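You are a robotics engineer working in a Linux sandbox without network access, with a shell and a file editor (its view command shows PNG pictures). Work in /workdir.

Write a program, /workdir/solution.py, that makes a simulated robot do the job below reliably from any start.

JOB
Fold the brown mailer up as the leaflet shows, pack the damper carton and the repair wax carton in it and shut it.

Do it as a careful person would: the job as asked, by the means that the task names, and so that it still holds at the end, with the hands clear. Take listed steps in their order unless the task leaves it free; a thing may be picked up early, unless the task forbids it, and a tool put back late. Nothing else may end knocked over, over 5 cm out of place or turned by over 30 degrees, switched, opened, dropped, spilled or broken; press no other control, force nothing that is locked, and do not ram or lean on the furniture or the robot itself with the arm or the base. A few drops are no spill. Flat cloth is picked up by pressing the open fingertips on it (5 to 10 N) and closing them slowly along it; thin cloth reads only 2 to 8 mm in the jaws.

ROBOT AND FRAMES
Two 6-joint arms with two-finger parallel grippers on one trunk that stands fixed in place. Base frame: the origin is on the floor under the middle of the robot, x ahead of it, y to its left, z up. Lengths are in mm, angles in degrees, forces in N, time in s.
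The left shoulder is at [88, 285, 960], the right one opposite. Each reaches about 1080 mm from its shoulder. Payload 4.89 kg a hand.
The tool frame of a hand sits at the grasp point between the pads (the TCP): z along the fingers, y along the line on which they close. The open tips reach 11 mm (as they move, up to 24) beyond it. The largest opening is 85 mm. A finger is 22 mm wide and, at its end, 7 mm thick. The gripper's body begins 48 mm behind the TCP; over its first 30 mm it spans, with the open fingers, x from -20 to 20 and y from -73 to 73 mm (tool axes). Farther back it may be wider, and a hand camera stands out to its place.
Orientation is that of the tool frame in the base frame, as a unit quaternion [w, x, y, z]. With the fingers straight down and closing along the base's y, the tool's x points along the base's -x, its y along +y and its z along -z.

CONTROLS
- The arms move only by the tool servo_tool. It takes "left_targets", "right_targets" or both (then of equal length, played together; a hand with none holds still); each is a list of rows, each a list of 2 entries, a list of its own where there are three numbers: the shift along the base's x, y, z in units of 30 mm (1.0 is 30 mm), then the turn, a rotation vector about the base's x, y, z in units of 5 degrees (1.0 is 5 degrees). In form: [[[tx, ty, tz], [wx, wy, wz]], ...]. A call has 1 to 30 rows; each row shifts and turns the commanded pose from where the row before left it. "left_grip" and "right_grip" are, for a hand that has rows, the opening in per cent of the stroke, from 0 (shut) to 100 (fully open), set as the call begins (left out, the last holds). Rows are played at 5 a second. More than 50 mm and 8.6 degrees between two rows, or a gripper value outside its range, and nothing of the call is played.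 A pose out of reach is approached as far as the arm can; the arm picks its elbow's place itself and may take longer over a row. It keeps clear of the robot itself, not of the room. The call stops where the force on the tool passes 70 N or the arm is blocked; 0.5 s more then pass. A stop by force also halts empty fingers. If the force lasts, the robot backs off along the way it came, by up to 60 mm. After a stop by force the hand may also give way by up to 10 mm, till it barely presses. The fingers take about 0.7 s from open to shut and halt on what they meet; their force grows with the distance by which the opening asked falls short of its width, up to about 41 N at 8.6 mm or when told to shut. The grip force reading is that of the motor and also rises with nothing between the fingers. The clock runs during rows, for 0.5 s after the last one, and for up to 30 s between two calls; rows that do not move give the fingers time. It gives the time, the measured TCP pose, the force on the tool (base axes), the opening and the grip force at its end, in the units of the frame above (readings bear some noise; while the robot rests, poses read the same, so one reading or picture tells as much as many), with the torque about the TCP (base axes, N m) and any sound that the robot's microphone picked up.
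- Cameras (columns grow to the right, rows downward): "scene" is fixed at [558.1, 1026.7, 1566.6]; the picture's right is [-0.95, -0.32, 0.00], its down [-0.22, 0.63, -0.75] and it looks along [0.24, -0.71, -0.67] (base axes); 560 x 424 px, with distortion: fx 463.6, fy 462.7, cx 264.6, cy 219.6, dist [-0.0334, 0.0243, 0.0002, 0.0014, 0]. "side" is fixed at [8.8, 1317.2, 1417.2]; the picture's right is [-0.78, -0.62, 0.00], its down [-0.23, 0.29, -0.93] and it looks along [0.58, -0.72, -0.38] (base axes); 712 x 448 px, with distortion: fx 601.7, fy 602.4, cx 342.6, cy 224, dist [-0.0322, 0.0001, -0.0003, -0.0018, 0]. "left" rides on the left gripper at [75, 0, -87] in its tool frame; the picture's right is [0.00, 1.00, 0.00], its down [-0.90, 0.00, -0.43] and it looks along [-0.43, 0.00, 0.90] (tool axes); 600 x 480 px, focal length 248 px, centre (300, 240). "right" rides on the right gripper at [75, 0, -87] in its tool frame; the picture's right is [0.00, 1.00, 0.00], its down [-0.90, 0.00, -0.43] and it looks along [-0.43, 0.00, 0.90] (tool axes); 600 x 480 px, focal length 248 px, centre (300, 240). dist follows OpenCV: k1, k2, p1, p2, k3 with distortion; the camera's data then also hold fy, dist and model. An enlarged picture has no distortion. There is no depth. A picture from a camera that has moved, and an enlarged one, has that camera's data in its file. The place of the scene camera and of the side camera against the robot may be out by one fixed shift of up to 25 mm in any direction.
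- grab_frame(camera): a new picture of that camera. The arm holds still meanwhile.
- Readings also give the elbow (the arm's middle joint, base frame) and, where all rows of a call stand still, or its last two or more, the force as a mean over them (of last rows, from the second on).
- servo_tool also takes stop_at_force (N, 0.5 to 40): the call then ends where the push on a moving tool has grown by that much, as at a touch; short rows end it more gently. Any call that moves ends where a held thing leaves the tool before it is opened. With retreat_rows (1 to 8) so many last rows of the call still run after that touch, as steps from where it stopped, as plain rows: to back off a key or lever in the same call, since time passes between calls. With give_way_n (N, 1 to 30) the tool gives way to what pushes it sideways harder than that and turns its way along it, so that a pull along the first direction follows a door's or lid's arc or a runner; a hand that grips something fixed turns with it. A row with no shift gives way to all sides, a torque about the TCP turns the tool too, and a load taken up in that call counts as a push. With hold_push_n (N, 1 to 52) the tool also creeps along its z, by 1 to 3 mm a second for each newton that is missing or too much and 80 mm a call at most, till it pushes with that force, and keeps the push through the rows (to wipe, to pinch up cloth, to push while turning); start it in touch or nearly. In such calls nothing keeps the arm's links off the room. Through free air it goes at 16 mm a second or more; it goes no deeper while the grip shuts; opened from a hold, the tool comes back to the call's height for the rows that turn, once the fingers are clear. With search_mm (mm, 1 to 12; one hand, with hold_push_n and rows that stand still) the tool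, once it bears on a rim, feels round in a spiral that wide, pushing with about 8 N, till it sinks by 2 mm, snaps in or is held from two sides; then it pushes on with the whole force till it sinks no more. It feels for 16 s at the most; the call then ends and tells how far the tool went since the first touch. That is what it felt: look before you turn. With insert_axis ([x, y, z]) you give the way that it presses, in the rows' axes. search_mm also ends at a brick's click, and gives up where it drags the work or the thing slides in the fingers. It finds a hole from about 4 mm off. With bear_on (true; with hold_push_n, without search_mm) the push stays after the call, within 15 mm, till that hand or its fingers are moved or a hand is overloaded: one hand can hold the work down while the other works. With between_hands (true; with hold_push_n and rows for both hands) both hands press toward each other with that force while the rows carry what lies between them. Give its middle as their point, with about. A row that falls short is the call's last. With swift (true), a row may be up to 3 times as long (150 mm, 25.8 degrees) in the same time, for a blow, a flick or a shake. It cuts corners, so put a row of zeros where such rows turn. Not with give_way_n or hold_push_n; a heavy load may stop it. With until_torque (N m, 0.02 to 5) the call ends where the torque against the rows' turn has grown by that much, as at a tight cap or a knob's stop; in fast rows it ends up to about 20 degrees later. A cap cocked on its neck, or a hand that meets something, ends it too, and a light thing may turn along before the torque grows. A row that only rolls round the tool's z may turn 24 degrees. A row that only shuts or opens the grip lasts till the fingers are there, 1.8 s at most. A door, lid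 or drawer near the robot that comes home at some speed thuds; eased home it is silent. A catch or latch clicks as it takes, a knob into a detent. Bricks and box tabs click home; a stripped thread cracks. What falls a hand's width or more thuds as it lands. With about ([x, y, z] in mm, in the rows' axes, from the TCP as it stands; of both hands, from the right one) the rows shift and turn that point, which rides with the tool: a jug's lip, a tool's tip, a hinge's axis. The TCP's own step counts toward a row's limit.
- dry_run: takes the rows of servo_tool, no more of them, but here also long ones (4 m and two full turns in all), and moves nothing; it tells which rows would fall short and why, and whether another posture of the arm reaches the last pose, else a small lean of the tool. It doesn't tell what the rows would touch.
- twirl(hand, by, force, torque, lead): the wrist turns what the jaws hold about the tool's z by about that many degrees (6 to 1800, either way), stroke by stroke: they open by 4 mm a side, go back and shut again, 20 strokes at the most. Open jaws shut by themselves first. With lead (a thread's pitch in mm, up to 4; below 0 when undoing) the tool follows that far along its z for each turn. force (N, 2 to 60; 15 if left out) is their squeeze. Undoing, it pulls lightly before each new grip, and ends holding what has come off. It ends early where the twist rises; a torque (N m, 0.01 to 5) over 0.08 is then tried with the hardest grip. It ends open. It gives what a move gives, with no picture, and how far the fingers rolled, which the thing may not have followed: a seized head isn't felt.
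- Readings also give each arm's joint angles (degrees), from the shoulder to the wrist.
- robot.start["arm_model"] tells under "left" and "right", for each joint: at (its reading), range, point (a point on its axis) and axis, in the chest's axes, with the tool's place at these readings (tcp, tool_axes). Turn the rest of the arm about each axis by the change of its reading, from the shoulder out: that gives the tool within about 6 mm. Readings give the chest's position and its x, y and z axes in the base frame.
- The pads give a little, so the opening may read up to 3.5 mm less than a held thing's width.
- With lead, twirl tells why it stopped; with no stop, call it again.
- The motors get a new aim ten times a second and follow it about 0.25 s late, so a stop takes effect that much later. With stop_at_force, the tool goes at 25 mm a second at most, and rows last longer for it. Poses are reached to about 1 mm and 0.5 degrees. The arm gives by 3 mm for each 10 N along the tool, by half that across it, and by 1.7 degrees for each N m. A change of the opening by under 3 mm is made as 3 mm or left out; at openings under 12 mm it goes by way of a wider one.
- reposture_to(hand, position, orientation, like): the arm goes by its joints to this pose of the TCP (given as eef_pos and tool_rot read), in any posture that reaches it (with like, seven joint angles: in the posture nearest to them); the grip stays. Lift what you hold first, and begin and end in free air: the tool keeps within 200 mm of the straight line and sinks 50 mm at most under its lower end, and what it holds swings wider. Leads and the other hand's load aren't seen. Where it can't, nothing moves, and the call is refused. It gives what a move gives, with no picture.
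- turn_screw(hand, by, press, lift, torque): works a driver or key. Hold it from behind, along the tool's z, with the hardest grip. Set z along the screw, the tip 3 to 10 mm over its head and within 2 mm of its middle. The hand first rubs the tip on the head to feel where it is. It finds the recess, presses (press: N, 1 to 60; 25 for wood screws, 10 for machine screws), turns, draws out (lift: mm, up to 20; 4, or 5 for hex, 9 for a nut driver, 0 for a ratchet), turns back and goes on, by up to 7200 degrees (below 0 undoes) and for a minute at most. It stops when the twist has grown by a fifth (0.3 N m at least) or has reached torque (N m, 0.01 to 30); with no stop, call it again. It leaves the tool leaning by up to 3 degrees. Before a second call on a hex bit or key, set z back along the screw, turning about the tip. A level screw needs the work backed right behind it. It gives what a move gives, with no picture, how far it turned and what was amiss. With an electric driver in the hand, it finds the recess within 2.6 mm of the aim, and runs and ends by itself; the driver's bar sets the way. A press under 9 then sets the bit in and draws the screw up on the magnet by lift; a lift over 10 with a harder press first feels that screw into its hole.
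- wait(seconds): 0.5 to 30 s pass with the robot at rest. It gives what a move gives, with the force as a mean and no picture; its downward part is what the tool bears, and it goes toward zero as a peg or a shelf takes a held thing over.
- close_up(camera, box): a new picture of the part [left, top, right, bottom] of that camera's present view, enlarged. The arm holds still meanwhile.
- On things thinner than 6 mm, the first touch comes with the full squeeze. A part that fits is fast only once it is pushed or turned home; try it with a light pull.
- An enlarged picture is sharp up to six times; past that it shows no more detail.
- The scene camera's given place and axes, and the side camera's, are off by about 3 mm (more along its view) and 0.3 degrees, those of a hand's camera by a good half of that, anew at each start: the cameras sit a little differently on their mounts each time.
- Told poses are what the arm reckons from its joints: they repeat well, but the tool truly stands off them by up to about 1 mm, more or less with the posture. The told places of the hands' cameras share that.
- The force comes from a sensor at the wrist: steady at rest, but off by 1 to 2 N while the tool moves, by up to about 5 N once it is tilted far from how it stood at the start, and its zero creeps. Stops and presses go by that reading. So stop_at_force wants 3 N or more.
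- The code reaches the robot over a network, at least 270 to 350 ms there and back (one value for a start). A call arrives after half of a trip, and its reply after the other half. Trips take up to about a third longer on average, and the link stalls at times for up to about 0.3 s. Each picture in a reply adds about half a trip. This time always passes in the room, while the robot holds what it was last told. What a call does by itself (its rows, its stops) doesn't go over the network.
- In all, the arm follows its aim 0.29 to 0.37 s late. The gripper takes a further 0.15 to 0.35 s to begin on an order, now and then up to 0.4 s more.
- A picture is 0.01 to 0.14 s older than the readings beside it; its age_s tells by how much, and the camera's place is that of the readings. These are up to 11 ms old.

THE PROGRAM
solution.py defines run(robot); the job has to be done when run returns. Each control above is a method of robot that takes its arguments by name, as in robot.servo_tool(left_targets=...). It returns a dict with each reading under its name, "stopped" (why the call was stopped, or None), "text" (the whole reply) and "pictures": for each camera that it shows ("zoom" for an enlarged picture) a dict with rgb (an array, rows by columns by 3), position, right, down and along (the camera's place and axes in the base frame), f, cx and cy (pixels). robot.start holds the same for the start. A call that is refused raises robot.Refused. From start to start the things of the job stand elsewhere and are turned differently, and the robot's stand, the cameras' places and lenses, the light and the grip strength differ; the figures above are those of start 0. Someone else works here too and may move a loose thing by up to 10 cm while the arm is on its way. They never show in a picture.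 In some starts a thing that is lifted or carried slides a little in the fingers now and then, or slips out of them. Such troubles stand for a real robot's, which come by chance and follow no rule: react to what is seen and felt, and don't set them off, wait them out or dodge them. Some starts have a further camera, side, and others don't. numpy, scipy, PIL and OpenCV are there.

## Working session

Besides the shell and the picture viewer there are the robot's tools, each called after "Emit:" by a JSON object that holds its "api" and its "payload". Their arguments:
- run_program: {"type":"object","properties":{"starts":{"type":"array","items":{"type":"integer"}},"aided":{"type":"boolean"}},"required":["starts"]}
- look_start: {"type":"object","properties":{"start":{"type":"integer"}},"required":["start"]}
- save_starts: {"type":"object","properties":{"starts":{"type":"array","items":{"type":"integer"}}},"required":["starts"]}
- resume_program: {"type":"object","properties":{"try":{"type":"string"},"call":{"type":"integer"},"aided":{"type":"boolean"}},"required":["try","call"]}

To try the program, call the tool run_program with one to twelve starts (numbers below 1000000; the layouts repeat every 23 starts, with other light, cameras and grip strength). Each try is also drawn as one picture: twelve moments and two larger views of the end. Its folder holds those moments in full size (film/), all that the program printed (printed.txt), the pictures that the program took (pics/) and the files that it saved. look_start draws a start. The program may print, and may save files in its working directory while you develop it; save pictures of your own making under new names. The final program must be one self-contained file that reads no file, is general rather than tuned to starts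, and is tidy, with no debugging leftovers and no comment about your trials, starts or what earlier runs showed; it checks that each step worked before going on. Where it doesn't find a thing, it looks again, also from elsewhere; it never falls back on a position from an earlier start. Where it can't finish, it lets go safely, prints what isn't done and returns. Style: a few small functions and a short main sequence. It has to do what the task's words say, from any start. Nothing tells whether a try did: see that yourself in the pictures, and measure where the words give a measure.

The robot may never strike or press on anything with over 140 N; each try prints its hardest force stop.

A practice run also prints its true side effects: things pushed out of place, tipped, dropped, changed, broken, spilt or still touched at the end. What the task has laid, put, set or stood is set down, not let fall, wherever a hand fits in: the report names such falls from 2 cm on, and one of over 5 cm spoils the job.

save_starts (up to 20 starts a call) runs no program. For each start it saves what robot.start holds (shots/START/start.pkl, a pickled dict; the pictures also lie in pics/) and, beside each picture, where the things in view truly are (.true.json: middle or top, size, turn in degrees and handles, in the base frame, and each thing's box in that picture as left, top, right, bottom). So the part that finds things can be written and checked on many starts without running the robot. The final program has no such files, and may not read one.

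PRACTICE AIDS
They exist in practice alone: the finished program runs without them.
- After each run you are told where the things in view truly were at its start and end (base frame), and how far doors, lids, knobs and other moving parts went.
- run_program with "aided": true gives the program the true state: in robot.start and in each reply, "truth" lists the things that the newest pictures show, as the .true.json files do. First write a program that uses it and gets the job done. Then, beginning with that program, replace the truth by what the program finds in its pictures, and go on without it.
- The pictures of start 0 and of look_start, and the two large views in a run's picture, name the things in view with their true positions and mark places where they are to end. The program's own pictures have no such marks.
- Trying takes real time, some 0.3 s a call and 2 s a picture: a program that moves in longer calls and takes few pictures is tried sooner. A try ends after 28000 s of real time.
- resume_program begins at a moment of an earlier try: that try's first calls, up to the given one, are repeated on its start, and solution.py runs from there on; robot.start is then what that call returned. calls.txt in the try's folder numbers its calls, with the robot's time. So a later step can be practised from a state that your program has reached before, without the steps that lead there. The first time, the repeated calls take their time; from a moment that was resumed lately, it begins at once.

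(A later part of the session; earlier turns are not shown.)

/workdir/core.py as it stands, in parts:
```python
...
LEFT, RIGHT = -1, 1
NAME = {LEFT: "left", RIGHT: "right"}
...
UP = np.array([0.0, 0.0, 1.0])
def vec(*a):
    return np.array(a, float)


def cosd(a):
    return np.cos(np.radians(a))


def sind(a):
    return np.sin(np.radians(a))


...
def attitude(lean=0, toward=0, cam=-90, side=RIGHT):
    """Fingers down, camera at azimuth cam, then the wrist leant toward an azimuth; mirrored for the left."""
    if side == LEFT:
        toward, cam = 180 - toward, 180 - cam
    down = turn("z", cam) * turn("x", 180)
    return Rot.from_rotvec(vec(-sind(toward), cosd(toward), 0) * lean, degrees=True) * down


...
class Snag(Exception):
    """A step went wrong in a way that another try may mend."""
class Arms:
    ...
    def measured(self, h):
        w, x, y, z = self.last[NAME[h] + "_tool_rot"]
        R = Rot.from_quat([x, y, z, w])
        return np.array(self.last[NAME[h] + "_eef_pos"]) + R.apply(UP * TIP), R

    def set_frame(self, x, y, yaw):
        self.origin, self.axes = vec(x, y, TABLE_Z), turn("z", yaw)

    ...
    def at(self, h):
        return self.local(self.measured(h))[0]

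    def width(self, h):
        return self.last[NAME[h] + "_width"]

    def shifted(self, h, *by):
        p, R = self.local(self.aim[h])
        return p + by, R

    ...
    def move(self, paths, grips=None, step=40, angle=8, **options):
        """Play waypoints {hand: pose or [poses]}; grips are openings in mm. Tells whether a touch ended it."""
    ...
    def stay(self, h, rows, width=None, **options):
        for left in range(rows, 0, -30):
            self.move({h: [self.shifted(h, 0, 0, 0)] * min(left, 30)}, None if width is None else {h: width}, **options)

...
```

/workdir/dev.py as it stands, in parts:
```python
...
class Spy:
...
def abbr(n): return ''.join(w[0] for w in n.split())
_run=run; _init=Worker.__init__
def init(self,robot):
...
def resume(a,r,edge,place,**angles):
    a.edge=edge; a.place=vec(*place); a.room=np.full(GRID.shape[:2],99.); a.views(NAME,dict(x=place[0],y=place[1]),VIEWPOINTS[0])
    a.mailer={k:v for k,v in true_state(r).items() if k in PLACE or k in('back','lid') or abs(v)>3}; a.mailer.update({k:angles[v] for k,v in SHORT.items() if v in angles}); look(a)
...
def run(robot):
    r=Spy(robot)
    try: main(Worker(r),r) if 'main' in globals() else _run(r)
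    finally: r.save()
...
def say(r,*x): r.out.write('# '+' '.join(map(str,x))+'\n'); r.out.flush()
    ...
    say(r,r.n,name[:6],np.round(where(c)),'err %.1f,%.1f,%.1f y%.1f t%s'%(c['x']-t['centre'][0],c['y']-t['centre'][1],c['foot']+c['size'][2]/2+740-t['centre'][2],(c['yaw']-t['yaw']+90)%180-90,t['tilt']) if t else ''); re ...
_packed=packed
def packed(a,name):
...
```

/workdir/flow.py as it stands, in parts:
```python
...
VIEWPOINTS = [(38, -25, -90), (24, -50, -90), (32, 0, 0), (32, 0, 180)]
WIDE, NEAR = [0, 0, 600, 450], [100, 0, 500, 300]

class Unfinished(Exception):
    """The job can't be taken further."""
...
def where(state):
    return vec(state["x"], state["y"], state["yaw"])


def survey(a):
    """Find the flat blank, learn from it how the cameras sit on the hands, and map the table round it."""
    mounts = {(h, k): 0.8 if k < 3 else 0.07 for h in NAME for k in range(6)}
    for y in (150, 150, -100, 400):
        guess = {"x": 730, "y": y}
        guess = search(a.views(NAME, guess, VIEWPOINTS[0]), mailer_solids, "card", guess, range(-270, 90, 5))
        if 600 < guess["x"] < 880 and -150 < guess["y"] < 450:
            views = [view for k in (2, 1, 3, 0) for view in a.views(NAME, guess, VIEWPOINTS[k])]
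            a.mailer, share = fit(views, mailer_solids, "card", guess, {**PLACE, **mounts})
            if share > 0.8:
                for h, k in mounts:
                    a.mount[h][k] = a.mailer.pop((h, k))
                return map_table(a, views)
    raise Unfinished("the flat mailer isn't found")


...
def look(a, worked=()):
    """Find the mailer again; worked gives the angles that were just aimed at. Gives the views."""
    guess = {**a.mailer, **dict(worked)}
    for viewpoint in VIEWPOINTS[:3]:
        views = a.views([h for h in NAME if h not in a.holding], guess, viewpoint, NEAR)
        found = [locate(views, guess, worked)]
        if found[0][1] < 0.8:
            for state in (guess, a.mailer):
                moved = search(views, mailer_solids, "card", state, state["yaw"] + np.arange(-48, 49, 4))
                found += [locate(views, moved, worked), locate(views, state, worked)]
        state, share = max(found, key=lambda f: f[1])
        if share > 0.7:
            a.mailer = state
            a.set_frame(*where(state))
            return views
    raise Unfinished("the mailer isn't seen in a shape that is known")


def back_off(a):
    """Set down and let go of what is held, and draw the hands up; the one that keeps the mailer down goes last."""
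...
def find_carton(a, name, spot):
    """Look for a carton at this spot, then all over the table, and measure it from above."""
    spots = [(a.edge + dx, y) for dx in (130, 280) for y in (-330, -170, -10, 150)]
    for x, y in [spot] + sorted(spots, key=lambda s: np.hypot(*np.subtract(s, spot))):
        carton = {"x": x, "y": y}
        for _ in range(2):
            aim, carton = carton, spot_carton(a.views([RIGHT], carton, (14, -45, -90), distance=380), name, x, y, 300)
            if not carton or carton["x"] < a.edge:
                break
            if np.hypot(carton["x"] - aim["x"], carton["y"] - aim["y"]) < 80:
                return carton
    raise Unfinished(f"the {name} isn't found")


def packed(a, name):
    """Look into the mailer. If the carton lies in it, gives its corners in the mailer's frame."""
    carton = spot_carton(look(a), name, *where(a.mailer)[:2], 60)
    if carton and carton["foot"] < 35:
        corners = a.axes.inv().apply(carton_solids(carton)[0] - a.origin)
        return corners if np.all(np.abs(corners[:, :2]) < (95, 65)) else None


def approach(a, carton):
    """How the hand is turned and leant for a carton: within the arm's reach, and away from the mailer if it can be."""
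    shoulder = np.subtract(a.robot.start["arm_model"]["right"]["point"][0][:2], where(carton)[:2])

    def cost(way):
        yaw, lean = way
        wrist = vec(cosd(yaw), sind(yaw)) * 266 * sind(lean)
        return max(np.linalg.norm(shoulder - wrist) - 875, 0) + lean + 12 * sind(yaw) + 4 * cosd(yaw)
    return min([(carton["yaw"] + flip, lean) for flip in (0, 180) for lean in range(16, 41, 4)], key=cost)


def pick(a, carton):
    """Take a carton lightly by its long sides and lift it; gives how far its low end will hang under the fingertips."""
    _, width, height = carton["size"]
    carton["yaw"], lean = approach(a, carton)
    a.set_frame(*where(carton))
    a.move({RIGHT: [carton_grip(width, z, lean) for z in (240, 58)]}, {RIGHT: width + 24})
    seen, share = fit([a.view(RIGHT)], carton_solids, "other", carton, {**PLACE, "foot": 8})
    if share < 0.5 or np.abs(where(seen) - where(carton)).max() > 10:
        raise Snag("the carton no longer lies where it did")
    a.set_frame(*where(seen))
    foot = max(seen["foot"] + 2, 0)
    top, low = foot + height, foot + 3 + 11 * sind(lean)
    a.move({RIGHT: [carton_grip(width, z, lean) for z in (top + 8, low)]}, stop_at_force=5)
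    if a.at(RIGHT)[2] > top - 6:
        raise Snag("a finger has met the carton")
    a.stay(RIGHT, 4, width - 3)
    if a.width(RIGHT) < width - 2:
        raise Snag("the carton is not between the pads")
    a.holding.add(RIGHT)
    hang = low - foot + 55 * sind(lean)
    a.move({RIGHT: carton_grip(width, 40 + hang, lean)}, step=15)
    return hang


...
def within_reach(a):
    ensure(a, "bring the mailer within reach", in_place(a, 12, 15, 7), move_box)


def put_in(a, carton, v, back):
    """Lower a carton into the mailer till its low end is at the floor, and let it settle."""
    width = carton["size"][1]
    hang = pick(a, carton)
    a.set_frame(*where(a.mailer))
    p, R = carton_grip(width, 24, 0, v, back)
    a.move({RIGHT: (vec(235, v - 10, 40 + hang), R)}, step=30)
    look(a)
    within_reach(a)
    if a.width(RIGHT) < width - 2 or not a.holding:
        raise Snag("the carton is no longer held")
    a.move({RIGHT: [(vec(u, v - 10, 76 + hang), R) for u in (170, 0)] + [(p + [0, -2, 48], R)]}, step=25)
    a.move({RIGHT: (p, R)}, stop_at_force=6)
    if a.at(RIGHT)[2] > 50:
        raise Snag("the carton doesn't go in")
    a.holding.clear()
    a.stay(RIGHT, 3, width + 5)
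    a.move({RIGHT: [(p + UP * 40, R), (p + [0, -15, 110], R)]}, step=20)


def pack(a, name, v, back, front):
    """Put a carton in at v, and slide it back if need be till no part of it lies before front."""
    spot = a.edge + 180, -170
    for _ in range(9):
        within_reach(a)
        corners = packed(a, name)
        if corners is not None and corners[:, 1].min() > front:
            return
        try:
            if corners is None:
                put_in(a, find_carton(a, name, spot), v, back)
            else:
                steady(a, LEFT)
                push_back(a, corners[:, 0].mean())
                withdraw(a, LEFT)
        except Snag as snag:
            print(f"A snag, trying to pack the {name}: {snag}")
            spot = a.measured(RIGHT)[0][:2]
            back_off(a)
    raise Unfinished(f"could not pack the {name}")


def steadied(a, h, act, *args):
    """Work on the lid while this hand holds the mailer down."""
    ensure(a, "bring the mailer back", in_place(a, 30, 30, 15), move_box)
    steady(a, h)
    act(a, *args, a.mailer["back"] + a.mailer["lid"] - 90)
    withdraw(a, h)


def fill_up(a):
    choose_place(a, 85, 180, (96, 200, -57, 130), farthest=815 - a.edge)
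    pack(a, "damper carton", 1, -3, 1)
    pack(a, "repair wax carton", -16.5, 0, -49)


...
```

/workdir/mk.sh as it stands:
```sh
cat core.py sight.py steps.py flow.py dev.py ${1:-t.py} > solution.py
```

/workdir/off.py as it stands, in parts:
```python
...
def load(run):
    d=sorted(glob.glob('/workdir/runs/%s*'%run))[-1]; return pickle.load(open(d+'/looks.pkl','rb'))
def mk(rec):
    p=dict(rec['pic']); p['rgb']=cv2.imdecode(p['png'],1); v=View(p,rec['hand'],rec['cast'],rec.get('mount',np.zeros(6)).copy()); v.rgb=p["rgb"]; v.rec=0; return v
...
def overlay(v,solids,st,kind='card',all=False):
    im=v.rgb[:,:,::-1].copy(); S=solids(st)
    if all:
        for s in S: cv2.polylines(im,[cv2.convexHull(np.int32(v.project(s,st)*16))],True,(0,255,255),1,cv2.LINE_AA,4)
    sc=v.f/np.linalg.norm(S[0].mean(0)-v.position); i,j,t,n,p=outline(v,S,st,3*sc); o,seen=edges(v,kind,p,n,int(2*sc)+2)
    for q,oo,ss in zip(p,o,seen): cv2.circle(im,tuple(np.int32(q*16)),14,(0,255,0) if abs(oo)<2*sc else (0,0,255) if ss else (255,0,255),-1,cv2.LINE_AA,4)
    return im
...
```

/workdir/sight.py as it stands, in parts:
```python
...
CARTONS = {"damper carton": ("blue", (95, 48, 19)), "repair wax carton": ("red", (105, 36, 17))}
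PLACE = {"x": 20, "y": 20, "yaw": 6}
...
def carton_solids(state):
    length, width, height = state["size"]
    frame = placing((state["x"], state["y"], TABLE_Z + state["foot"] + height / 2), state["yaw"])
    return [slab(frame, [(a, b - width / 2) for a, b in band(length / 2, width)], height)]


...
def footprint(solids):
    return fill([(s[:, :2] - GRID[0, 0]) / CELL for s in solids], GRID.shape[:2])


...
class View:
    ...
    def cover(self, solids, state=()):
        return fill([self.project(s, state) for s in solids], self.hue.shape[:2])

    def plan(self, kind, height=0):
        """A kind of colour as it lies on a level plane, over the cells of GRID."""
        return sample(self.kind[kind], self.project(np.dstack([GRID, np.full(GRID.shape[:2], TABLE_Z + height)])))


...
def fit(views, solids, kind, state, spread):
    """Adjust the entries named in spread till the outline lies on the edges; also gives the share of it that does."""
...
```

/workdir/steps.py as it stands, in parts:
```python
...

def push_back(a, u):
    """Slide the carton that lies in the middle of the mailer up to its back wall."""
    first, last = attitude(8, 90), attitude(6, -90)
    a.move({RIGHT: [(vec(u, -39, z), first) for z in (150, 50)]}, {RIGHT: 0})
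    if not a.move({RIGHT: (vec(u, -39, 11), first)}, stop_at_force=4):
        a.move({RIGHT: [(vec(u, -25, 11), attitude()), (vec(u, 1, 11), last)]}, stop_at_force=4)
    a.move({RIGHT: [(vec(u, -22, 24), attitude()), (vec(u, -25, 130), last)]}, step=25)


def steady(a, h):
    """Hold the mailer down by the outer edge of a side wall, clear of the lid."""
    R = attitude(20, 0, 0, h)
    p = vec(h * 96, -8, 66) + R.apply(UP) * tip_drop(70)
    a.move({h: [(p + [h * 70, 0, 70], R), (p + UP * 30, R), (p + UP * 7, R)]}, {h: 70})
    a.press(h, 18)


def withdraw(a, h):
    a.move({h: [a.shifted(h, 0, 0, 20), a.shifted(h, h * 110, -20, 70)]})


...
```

```bash
cd /workdir; python3 - <<'E'
s=open('steps.py').read()
i=s.index('def push_back'); j=s.index('def steady')
s=s[:i]+'''def drag(a, start, end):
    """Press lightly on a carton's top with the shut fingertips and draw it along."""
    first, last = [attitude(np.interp(p[1], [-35, 25], [0, 15]), -90) for p in (start, end)]
    a.move({RIGHT: [(vec(*start, z), first) for z in (170, 75)]}, {RIGHT: 0})
    if a.move({RIGHT: (vec(*start, 12), first)}, stop_at_force=3):
        a.stay(RIGHT, 3, hold_push_n=6, insert_axis=-UP)
        a.move({RIGHT: (vec(*end, a.at(RIGHT)[2]), last)}, step=3, hold_push_n=6, insert_axis=-UP)
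    a.move({RIGHT: [a.shifted(RIGHT, 0, 0, 15), a.shifted(RIGHT, 0, -10, 120)]}, step=25)


'''+s[j:]
open('steps.py','w').write(s)
f=open('flow.py').read()
f=f.replace("if share > 0.8:\n                for h, k","if share > 0.68:\n                for h, k")
f=f.replace('''    for viewpoint in VIEWPOINTS[:3]:
        views = a.views([h for h in NAME if h not in a.holding], guess, viewpoint, NEAR)''','''    for viewpoint, least in zip(VIEWPOINTS[:3] + VIEWPOINTS[:1], (0.7, 0.65, 0.65, 0.5)):
        views = a.views([h for h in NAME if h not in a.holding], guess, viewpoint, NEAR)''').replace("if share > 0.7:","if share > least:")
f=f.replace("WIDE, NEAR =","OVERHEAD = (14, -45, -90)\nWIDE, NEAR =")
f=f.replace("carton, (14, -45, -90), distance=380)","carton, OVERHEAD, distance=380)")
i=f.index('def packed'); j=f.index('def approach')
f=f[:i]+'''def make_room(a, carton):
    """Draw a carton to the nearest bare piece of table that leaves room for the fingers."""
    view = a.views([RIGHT], carton, OVERHEAD, distance=380)[0]
    view.kind["table"] += 2 * cv2.dilate(view.cover(carton_solids(carton)), np.ones((9, 9)))
    taken = view.plan("table") < 0.5

    def cost(shift):
        there = {**carton, "x": carton["x"] + shift[1], "y": carton["y"] - shift[0], "size": np.add(carton["size"], (20, 70, 0))}
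        return (footprint(carton_solids(there)) * taken).sum() + np.linalg.norm(shift)
    drag(a, (0, 0), min([r * vec(cosd(t), sind(t)) for r in range(25, 130, 15) for t in range(0, 360, 20)], key=cost))


'''+f[j:]
f=f.replace('''    """Take a carton lightly by its long sides and lift it; gives how far its low end will hang under the fingertips."""''','''    """Take a carton lightly by its long sides and lift it. If that works, gives how far it will hang under the fingertips."""''')
f=f.replace('''    if a.at(RIGHT)[2] > top - 6:
        raise Snag("a finger has met the carton")
    a.stay(RIGHT, 4, width - 3)
    if a.width(RIGHT) < width - 2:
        raise Snag("the carton is not between the pads")
''','''    if a.at(RIGHT)[2] < top - 6:
        a.stay(RIGHT, 4, width - 3)
    if not width - 2 < a.width(RIGHT) < width + 8:
        a.move({RIGHT: [a.shifted(RIGHT, 0, 0, z) for z in (0, 0, 0, 100)]}, {RIGHT: width + 24})
        return None
''')
f=f.replace('''    hang = pick(a, carton)
    a.set_frame''','''    hang = pick(a, carton)
    if hang is None:
        return make_room(a, carton)
    a.set_frame''')
f=f.replace("[(p + [0, -2, 48], R)]","[(p + [0, -2, 30], R)]")
i=f.index('def pack('); j=f.index('def steadied')
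f=f[:i]+'''def pack(a, name, v, back, rest):
    """Put a carton in at v, and draw it to v = rest if it doesn't lie about there, clear of the wings' and the flap's way."""
    spot = a.edge + 180, -170
    for _ in range(9):
        within_reach(a)
        carton = spot_carton(look(a), name, *where(a.mailer)[:2], 60) or find_carton(a, name, spot)
        a.set_frame(*where(a.mailer))
        corners = a.axes.inv().apply(carton_solids(carton)[0] - a.origin)
        low, middle, high = corners.min(0), corners.mean(0), corners.max(0)
        if np.all(low[:2] > (-77, max(rest - 36, -49))) and np.all(high < (77, 65, 55)):
            return
        try:
            if np.all(np.abs(middle[:2]) < (100, 62)):
                steady(a, LEFT)
                drag(a, middle[:2], (0, rest))
                withdraw(a, LEFT)
            else:
                spot = where(carton)[:2]
                put_in(a, carton, v, back)
        except Snag as snag:
            print(f"A snag, trying to pack the {name}: {snag}")
            spot = a.measured(RIGHT)[0][:2]
            back_off(a)
    raise Unfinished(f"could not pack the {name}")


'''+f[j:]
f=f.replace('''pack(a, "damper carton", 1, -3, 1)''','''pack(a, "damper carton", 1, -3, 36)''').replace('''pack(a, "repair wax carton", -16.5, 0, -49)''','''pack(a, "repair wax carton", -16.5, 0, -13)''')
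open('flow.py','w').write(f)
d=open('dev.py').read()
i=d.index('_packed=packed')
d=d[:i]+'''_spot=spot_carton
def spot_carton(views,name,x,y,within):
    c=_spot(views,name,x,y,within); r=SPY[0] if SPY else None
    if r and within<100:
        t=r.T.get(name); say(r,r.n,'inbox',name[:6],None if c is None else (np.round(where(c)),round(c['foot'])),'err %.1f,%.1f,%.1f y%.1f t%s'%(c['x']-t['centre'][0],c['y']-t['centre'][1],c['foot']+c['size'][2]/2+740-t['centre'][2],(c['yaw']-t['yaw']+90)%180-90,t['tilt']) if t and c else '')
    return c
'''
d=d.replace("    r=Spy(robot)\n","    r=Spy(robot); SPY[:]=[r]\n").replace("_run=run;","SPY=[]; _run=run;")
open('dev.py','w').write(d)
E
cat > t.py <<'E'
def main(a,r):
    resume(a,r,576,(661,200,-90),fw=89,bw=89,l=-11,lfe=88,lbe=88,rfe=88,rbe=88,low=90,lwt=81,liw=98,row=90,rwt=81,riw=98)
    pack(a, "damper carton", 1, -3, 36)
    pack(a, "repair wax carton", -16.5, 0, -13)
E
sh mk.sh; python3 -c "import solution"; grep "^# place" runs/053_start9/trace.txt
```

```text
# place [627. 190. -90.] 0
# place [662. 235. -90.] 1
# place [662. 200. -90.] 1
```

Emit:
{"api": "resume_program", "payload": {"try": "053_start9", "call": 215, "aided": true}}

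```text
start 9: the program ran to its end; ended at 785 s after 126 calls; force stops 0; side effects: none; picture: runs/054_start9/film.png
truly, at the start (base frame, mm): brown mailer middle [709.0, 235.0, 741.0], turned -90.0 degrees; damper carton middle [816.0, -109.0, 761.0], turned 84.0 degrees; brown mailer inside top [713.0, 235.0, 743.0], turned -90.0 degrees; repair wax carton middle [737.0, -101.0, 760.0], turned 84.0 degrees; brown mailer left front ear middle [622.0, 350.0, 741.0], turned to -0.0 degrees (shut 90.0, open 0.0); brown mailer front wall middle [621.0, 235.0, 741.0], turned to 0.0 degrees (shut 90.0, open 0.0); brown mailer left outer wall middle [708.0, 360.0, 741.0], turned to -0.0 degrees (shut 90.0, open 0.0); brown mailer left wall top middle [708.0, 395.0, 741.0], turned to 0.0 degrees (shut 90.0, open 0.0); brown mailer left inner wall middle [708.0, 429.0, 741.0], turned to 0.0 degrees (shut 90.0, open 0.0); brown mailer right front ear middle [622.0, 120.0, 741.0], turned to -0.0 degrees (shut 90.0, open 0.0); brown mailer left back ear middle [795.0, 350.0, 741.0], turned to 0.0 degrees (shut 90.0, open 0.0); brown mailer back wall middle [797.0, 235.0, 741.0], turned to -0.0 degrees (shut 90.0, open 0.0); brown mailer right outer wall middle [709.0, 110.0, 741.0], turned to -0.0 degrees (shut 90.0, open 0.0); brown mailer right wall top middle [709.0, 75.0, 741.0], turned to 0.0 degrees (shut 90.0, open 0.0); brown mailer right back ear middle [796.0, 120.0, 741.0], turned to 0.0 degrees (shut 90.0, open 0.0); brown mailer right inner wall middle [709.0, 41.0, 741.0], turned to 0.0 degrees (shut 90.0, open 0.0)
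truly, at the end (base frame, mm): brown mailer middle [662.0, 201.0, 741.0], turned -90.0 degrees; damper carton middle [692.0, 201.0, 752.0], turned 91.0 degrees; brown mailer inside top [666.0, 201.0, 743.0], turned -90.0 degrees; repair wax carton middle [646.0, 199.0, 751.0], turned 90.0 degrees; brown mailer right lid wing middle [730.0, 96.0, 859.0], turned to 0.0 degrees (shut 90.0, open 0.0); brown mailer left lid wing middle [730.0, 307.0, 859.0], turned to 0.0 degrees (shut 90.0, open 0.0); brown mailer tuck flap middle [747.0, 202.0, 939.0], turned to 0.2 degrees (shut 90.0, open 0.0); brown mailer right wall top middle [662.0, 111.0, 805.0], turned to 81.0 degrees (shut 90.0, open 0.0); brown mailer left wall top middle [662.0, 292.0, 805.0], turned to 81.8 degrees (shut 90.0, open 0.0); brown mailer lid middle [730.0, 202.0, 858.0], turned to -11.2 degrees (shut 90.0, open 0.0); brown mailer right outer wall middle [662.0, 108.0, 773.0], turned to 89.6 degrees (shut 90.0, open 0.0); brown mailer left outer wall middle [662.0, 295.0, 773.0], turned to 89.6 degrees (shut 90.0, open 0.0); brown mailer right inner wall middle [662.0, 115.0, 775.0], turned to 98.3 degrees (shut 90.0, open 0.0); brown mailer left inner wall middle [662.0, 288.0, 774.0], turned to 97.5 degrees (shut 90.0, open 0.0); brown mailer right front ear middle [630.0, 111.0, 772.0], turned to 89.5 degrees (shut 90.0, open 0.0); brown mailer left front ear middle [630.0, 292.0, 772.0], turned to 89.5 degrees (shut 90.0, open 0.0)
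truly, parts that move: brown mailer left front ear turns from 90 (shut) to 0 (open) degrees: -0 at the start, -35 to 116.9 on the way, 89.5 at the end; brown mailer front wall turns from 90 (shut) to 0 (open) degrees: 0 at the start, -11.6 to 149 on the way, 89.4 at the end; brown mailer left outer wall turns from 90 (shut) to 0 (open) degrees: -0 at the start, -0 to 90.4 on the way, 89.6 at the end; brown mailer left wall top turns from 90 (shut) to 0 (open) degrees: 0 at the start, 0 to 99.3 on the way, 81.8 at the end; brown mailer left inner wall turns from 90 (shut) to 0 (open) degrees: 0 at the start, 0 to 109.3 on the way, 97.5 at the end; brown mailer right front ear turns from 90 (shut) to 0 (open) degrees: -0 at the start, -35 to 115.8 on the way, 89.5 at the end; brown mailer left back ear turns from 90 (shut) to 0 (open) degrees: 0 at the start, -76.2 to 115.1 on the way, 89.5 at the end; brown mailer back wall turns from 90 (shut) to 0 (open) degrees: -0 at the start, -0.4 to 161.2 on the way, 89.4 at the end
A snag, trying to pack the damper carton: the carton no longer lies where it did
A snag, trying to pack the damper carton: the carton no longer lies where it did
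A snag, trying to pack the repair wax carton: stopped in row 5 (right hand): the held thing left the tool; the commanded pose is now the measured one
```

```bash
cd /workdir; d=$(ls -d runs/* | tail -1); grep -v "look *$\|find_carton *$\|^[0-9]* look\|resume" $d/trace.txt | cut -c1-150 | sed 's/ L([-0-9,]*)w[0-9]*F[-0-9,]*//' | head -90
```

```text
1 run rwt=81 row=90 riw=98 rfe=90 rbe=90 l=-11 lwt=82 low=90
2 run 
# 8 look err 2.0,1.1,0.3 q0.86 l-11 lfe90 low90 lwt82 liw98 rfe90 rbe90 row90 rwt81 riw98
# 11 look err 2.0,1.2,0.2 q0.85 l-11 lfe90 low90 lwt82 liw98 rfe90 rbe90 row90 rwt81 riw98
# 11 inbox damper None 
12 find_carton R(47,28,274)w45 lbe=90 fw=89 bw=89 M=-371,-95,1y0t0
14 find_carton R(47,28,274)w45 M=-267,-28,1y0t0
# 15 damper [690. -63.  86.] err 1.9,1.3,-5.8 y2.0 t19
16 pick R(-1,1,55)w72 M=-261,-47,1y4t0
17 pick 
18 pick R(-1,0,24)w72 M=-266,-48,1y4t0
19 pick R(-1,0,124)w72 
20 make_room R(47,28,274)w72 M=-264,-29,1y0t0
21 make_room 
22 drag R(0,1,75) 
23 drag R(0,1,29)F0,-1,2 
24 drag R(0,1,29)F1,-2,6 dam:1,-1,17 y174 t17 
25 drag R(-5,-26,19)F0,1,3 dam:0,-13,10 y174 t3 
26 drag R(-4,-35,138) dam:0,-14,9 y174 t0 
# 29 look err 2.2,1.2,0.3 q0.85 fw89 bw89 l-11 lfe90 lbe90 low90 lwt82 liw98 rfe90 rbe90 row90 rwt81 riw98
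# 29 inbox damper None 
30 find_carton R(47,28,272) M=-264,-29,1y0t0
# 31 damper [678. -61.  84.] err 2.3,1.8,-3.1 y0.1 t0
32 pick R(-1,0,54)w72 M=-259,-44,1y6t0
33 pick 
34 pick R(-1,0,17)w72 M=-261,-44,1y6t0
35 pick R(-1,0,117)w72 
36 make_room R(47,27,274)w72 M=-262,-17,1y0t0
37 make_room 
38 drag R(0,0,75) 
39 drag R(0,0,20) dam:2,-1,9 y174 t0 
40 drag R(0,0,20)F0,-2,8 
41 drag R(-4,-24,19)F0,1,5 dam:-2,-24,9 y174 t0 
42 drag R(-4,-35,138) dam:-3,-25,9 y174 t0 
# 45 look err 2.1,1.2,0.3 q0.86 fw89 bw89 l-11 lfe90 lbe90 low90 lwt82 liw98 rfe90 rbe90 row90 rwt81 riw98
# 45 inbox damper None 
46 find_carton R(47,27,274)F0,-2,1 M=-262,-17,1y0t0
# 47 damper [655. -57.  84.] err 2.1,1.4,-3.5 y0.5 t0
48 pick R(-1,-1,56)w72F0,-1,2 dam:-11,-7,9 y180 t0 M=-257,-19,1y6t0
49 pick dam:-65,-30,9 y180 t0 
50 back_off R(-1,0,200)w72 
51 back_off L(-448,-52,292)w40 
# 54 look err 2.1,1.2,0.2 q0.87 fw89 bw89 l-11 lfe90 lbe90 low90 lwt82 liw98 rfe90 rbe90 row90 rwt81 riw98
# 54 inbox damper None 
55 find_carton R(48,27,275)w72 M=-257,7,1y0t0
# 56 damper [632.   8.  83.] err -0.1,-3.1,7.1 y-0.9 t0
57 pick R(-1,-1,56)w72 M=-195,6,1y7t0
58 pick 
59 back_off R(-1,-1,200)w72 
60 back_off L(-386,-32,291)w40 
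# 63 look err 2.1,1.2,0.2 q0.86 fw89 bw89 l-11 lfe90 lbe90 low90 lwt82 liw98 rfe90 rbe90 row90 rwt81 riw98
# 63 inbox damper None 
64 find_carton R(47,27,275)w72 M=-192,30,1y0t0
# 65 damper [634.  12.  83.] err 1.5,1.5,-0.4 y-0.9 t0
66 pick R(-1,-1,56)w72 M=-190,5,1y7t0
67 pick 
68 pick R(-1,-1,5)w72 M=-193,5,1y7t0
69 pick R(-1,-1,5)w48 dam:0,-1,10 y180 t0 
70 pick R(-1,-1,58)w48 dam:0,-1,63 y180 t0 
71 put_in R(235,-9,61)w48 dam:234,-10,66 y180 t16 M=-2,-1,1y-0t0
# 73 look err 1.6,2.0,0.1 q0.92 fw89 bw89 l-11 lfe90 lbe90 low90 lwt82 liw98 rfe90 rbe90 row90 rwt81 riw98
74 put_in R(0,-2,51)w48 dam:-1,-3,56 y180 t16 M=-2,-2,1y-0t0
75 put_in R(0,1,22)w48 dam:-2,0,26 y180 t16 
76 put_in R(0,1,22)w53 dam:1,-1,12 y179 t0 
77 put_in R(0,-14,132)w53 
# 80 look err 2.4,1.1,0.3 q0.86 fw89 bw89 l-11 lfe90 lbe90 low90 lwt82 liw98 rfe90 rbe90 row90 rwt81 riw98
# 80 inbox damper (array([664., 198.,  90.]), 8) err 1.6,0.1,5.6 y0.6 t0
81 steady L(-93,-7,65)w70 M=-2,-1,1y-0t0
82 steady L(-93,-7,59)w70 
83 steady dam:1,1,13 y179 t0 M=-2,-1,2y-0t0
84 drag R(1,0,76) 
85 drag R(1,0,24) dam:0,1,12 y179 t0 
86 drag R(1,0,24)F0,-1,6 M=-2,-1,1y-0t0
87 drag R(-1,35,25)F0,-5,7 dam:-2,30,12 y181 t0 M=-2,0,1y-0t0
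88 drag R(0,26,142) dam:-2,30,13 y181 t0 M=-2,0,2y-0t0
89 withdraw L(-129,-13,86)w70 dam:-2,30,12 y181 t0 M=-2,0,1y-0t0 !stopped in row 3 (left hand): the held thing left the tool; the commanded pose is no
90 withdraw L(-203,-27,122)w70 
# 93 look err 1.9,0.5,0.3 q0.86 fw89 bw89 l-11 lfe90 lbe90 low90 lwt82 liw98 rfe90 rbe90 row90 rwt81 riw98
# 93 inbox damper (array([693., 200.,  91.]), 6) err 1.4,-1.0,3.0 y-0.1 t0
# 96 look err 2.0,0.6,0.2 q0.85 fw89 bw89 l-11 lfe90 lbe90 low90 lwt82 liw98 rfe90 rbe90 row90 rwt81 riw98
# 96 inbox repair None 
97 find_carton R(49,28,273) M=-371,-94,1y0t0
# 98 repair [741. -93.  85.] err 4.2,7.7,-14.8 y0.8 t0
99 pick R(1,0,56)w60 M=-286,-105,1y5t0
100 pick 
101 pick R(1,0,17)w60 M=-293,-108,1y6t0
102 pick R(1,0,17)w36 rep:-1,0,21 y181 t0 
103 pick R(1,0,59)w36 rep:-1,-1,63 y181 t0 
104 put_in R(246,-11,60)w32 rep:282,47,20 y176 t0 M=-2,-1,1y-0t0 !stopped in row 5 (right hand): the held thing left the tool; the commanded pose is n
105 back_off R(246,-12,200)w32 
```

```bash
cd /workdir; tail -22 runs/054_start9/trace.txt | grep -v "^[0-9]* look\|find_carton" | cut -c1-130 | sed 's/ L([-0-9,]*)w[0-9]*F[-0-9,]*//'
python3 - <<'E'
f=open('flow.py').read()
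f=f.replace('''def make_room(a, carton):
    """Draw a carton to the nearest bare piece of table that leaves room for the fingers."""
    view = a.views([RIGHT], carton, OVERHEAD, distance=380)[0]
''','''def make_room(a, carton):
    """Draw a carton to the nearest bare piece of table that leaves room for the fingers."""
    view = a.views([RIGHT], carton, OVERHEAD, distance=380)[0]
    confirm([view], carton)
''')
f=f.replace("(20, 70, 0))}","(20, 90, 0))}")
f=f.replace('''    seen, share = fit([a.view(RIGHT)], carton_solids, "other", carton, {**PLACE, "foot": 8})
    if share < 0.5 or np.abs(where(seen) - where(carton)).max() > 10:
        raise Snag("the carton no longer lies where it did")
''','''    seen = confirm([a.view(RIGHT)], carton)
''')
f=f.replace('''def make_room(''','''def confirm(views, carton):
    """Measure a carton afresh just before it is touched."""
    seen, share = fit(views, carton_solids, "other", carton, {**PLACE, "foot": 8})
    if share < 0.35 or np.abs(where(seen) - where(carton)).max() > 15:
        raise Snag("the carton no longer lies where it did")
    return seen


def make_room(''')
f=f.replace("    for _ in range(9):\n        within_reach","    for _ in range(14):\n        within_reach")
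open('flow.py','w').write(f)
s=open('steps.py').read()
s=s.replace("(vec(*start, 12), first)}, stop_at_force=3):","(vec(*start, 14), first)}, stop_at_force=3):")
open('steps.py','w').write(s)
E
cat > /tmp/q.py <<'E'
import sys; sys.path.insert(0,'/workdir')
from off import *
import glob
for d in sorted(glob.glob('/workdir/runs/05[234]*')):
    REC_,LK=pickle.load(open(d+'/looks.pkl','rb')); o=''
    for k,r in enumerate(REC_):
        if r['hand']==RIGHT and r['pic']['position'][2]<940 and k>14 and r['pic']['position'][1]<100:
            v=mk(r); n=min(CARTONS,key=lambda n:np.linalg.norm(np.subtract(r['T'][n]['centre'],v.position+v.axes[2]*150))); t=r['T'][n]
            c=dict(x=t['centre'][0]+2,y=t['centre'][1]+3,yaw=t['yaw'],size=CARTONS[n][1],foot=6)
            s,q=fit([v],carton_solids,'other',c,{**PLACE,'foot':8})
            bad=[fit([v],carton_solids,'other',{**c,'x':c['x']+dx,'y':c['y']+dy},{**PLACE,'foot':8}) for dx,dy in((30,0),(-30,0),(0,30),(0,-30),(50,50))]
            o+=' %s q%.2f(%.0f,%.0f,%.0f) bad%.2f'%(n[0],q,s['x']-t['centre'][0],s['y']-t['centre'][1],s['foot']+c['size'][2]/2+740-t['centre'][2],max([b[1] for b in bad if np.hypot(b[0]['x']-s['x'],b[0]['y']-s['y'])>8]+[0]))
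    print(d[-8:],o[:190])
E
python3 /tmp/q.py
```

```text
# 109 inbox repair None 
# 111 repair [713. -83.  86.] err 1.7,-0.3,-1.7 y-0.5 t0
112 pick R(-1,0,57)w60 M=-280,-73,1y4t0
113 pick 
114 pick R(0,0,18)w60 M=-280,-73,1y5t0
115 pick R(0,0,18)w36 rep:0,0,20 y180 t0 
116 pick R(0,0,60)w36 rep:0,0,62 y180 t0 
117 put_in R(235,-26,60)w36 rep:235,-27,63 y180 t16 M=-2,-1,1y-0t0
# 119 look err 1.4,1.4,0.1 q0.92 fw89 bw89 l-11 lfe90 lbe90 low90 lwt82 liw98 rfe90 rbe90 row90 rwt81 riw98
120 put_in R(0,-18,53)w36 rep:-1,-18,51 y180 t15 M=-1,-1,1y-0t0
121 put_in R(0,-16,23)w36F1,0,3 rep:-1,-16,22 y180 t12 
122 put_in R(0,-16,23)w41 rep:1,-17,11 y180 t0 
123 put_in R(-1,-31,133)w41 
# 126 look err 2.1,0.6,0.3 q0.85 fw89 bw89 l-11 lfe90 lbe90 low90 lwt82 liw98 rfe90 rbe90 row90 rwt81 riw98
# 126 inbox repair (array([646., 199.,  90.]), 8) err 0.2,-0.0,5.8 y0.2 t0
2_start0  d q0.95(2,-1,-6) bad0.28 r q0.95(1,1,-5) bad0.09
_start12  d q0.95(-4,1,-5) bad0.25 r q0.95(-4,1,-6) bad0.03
_start16  d q0.95(-1,4,-4) bad0.53 r q0.94(-1,3,-4) bad0.12
2_start2  d q0.95(-1,3,-4) bad0.44 r q0.95(-1,2,-4) bad0.11
3_start3  d q0.95(2,0,-5) bad0.26 r q0.94(1,1,-4) bad0.03
3_start4  d q0.95(2,0,-4) bad0.35 r q0.95(-3,1,-3) bad0.44
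3_start5  d q0.94(-1,2,-4) bad0.23 r q0.95(-1,2,-3) bad0.04
3_start6  d q0.95(0,2,-5) bad0.45 r q0.94(0,2,-4) bad0.47
3_start8  r q0.50(2,-0,-5) bad0.50 d q0.95(2,0,-7) bad0.49 r q0.93(2,-0,-7) bad0.58
3_start9  d q0.94(2,-1,-4) bad0.45 d q0.71(1,-4,-2) bad0.37 d q0.57(1,-4,-2) bad0.45 d q0.54(1,-4,-2) bad0.44 d q0.52(1,-4,-2) bad0.45 d q0.60(1,-4,-2) bad0.52 d q0.52(1,-4,-2) bad0.43 d q0.51(1,-4,-
4_start9  d q0.59(3,-10,11) bad0.50 d q0.31(0,-9,20) bad0.53 d q0.31(0,-9,21) bad0.65 r q0.93(2,-1,0) bad0.67 r q0.94(1,-0,-1) bad0.49
```

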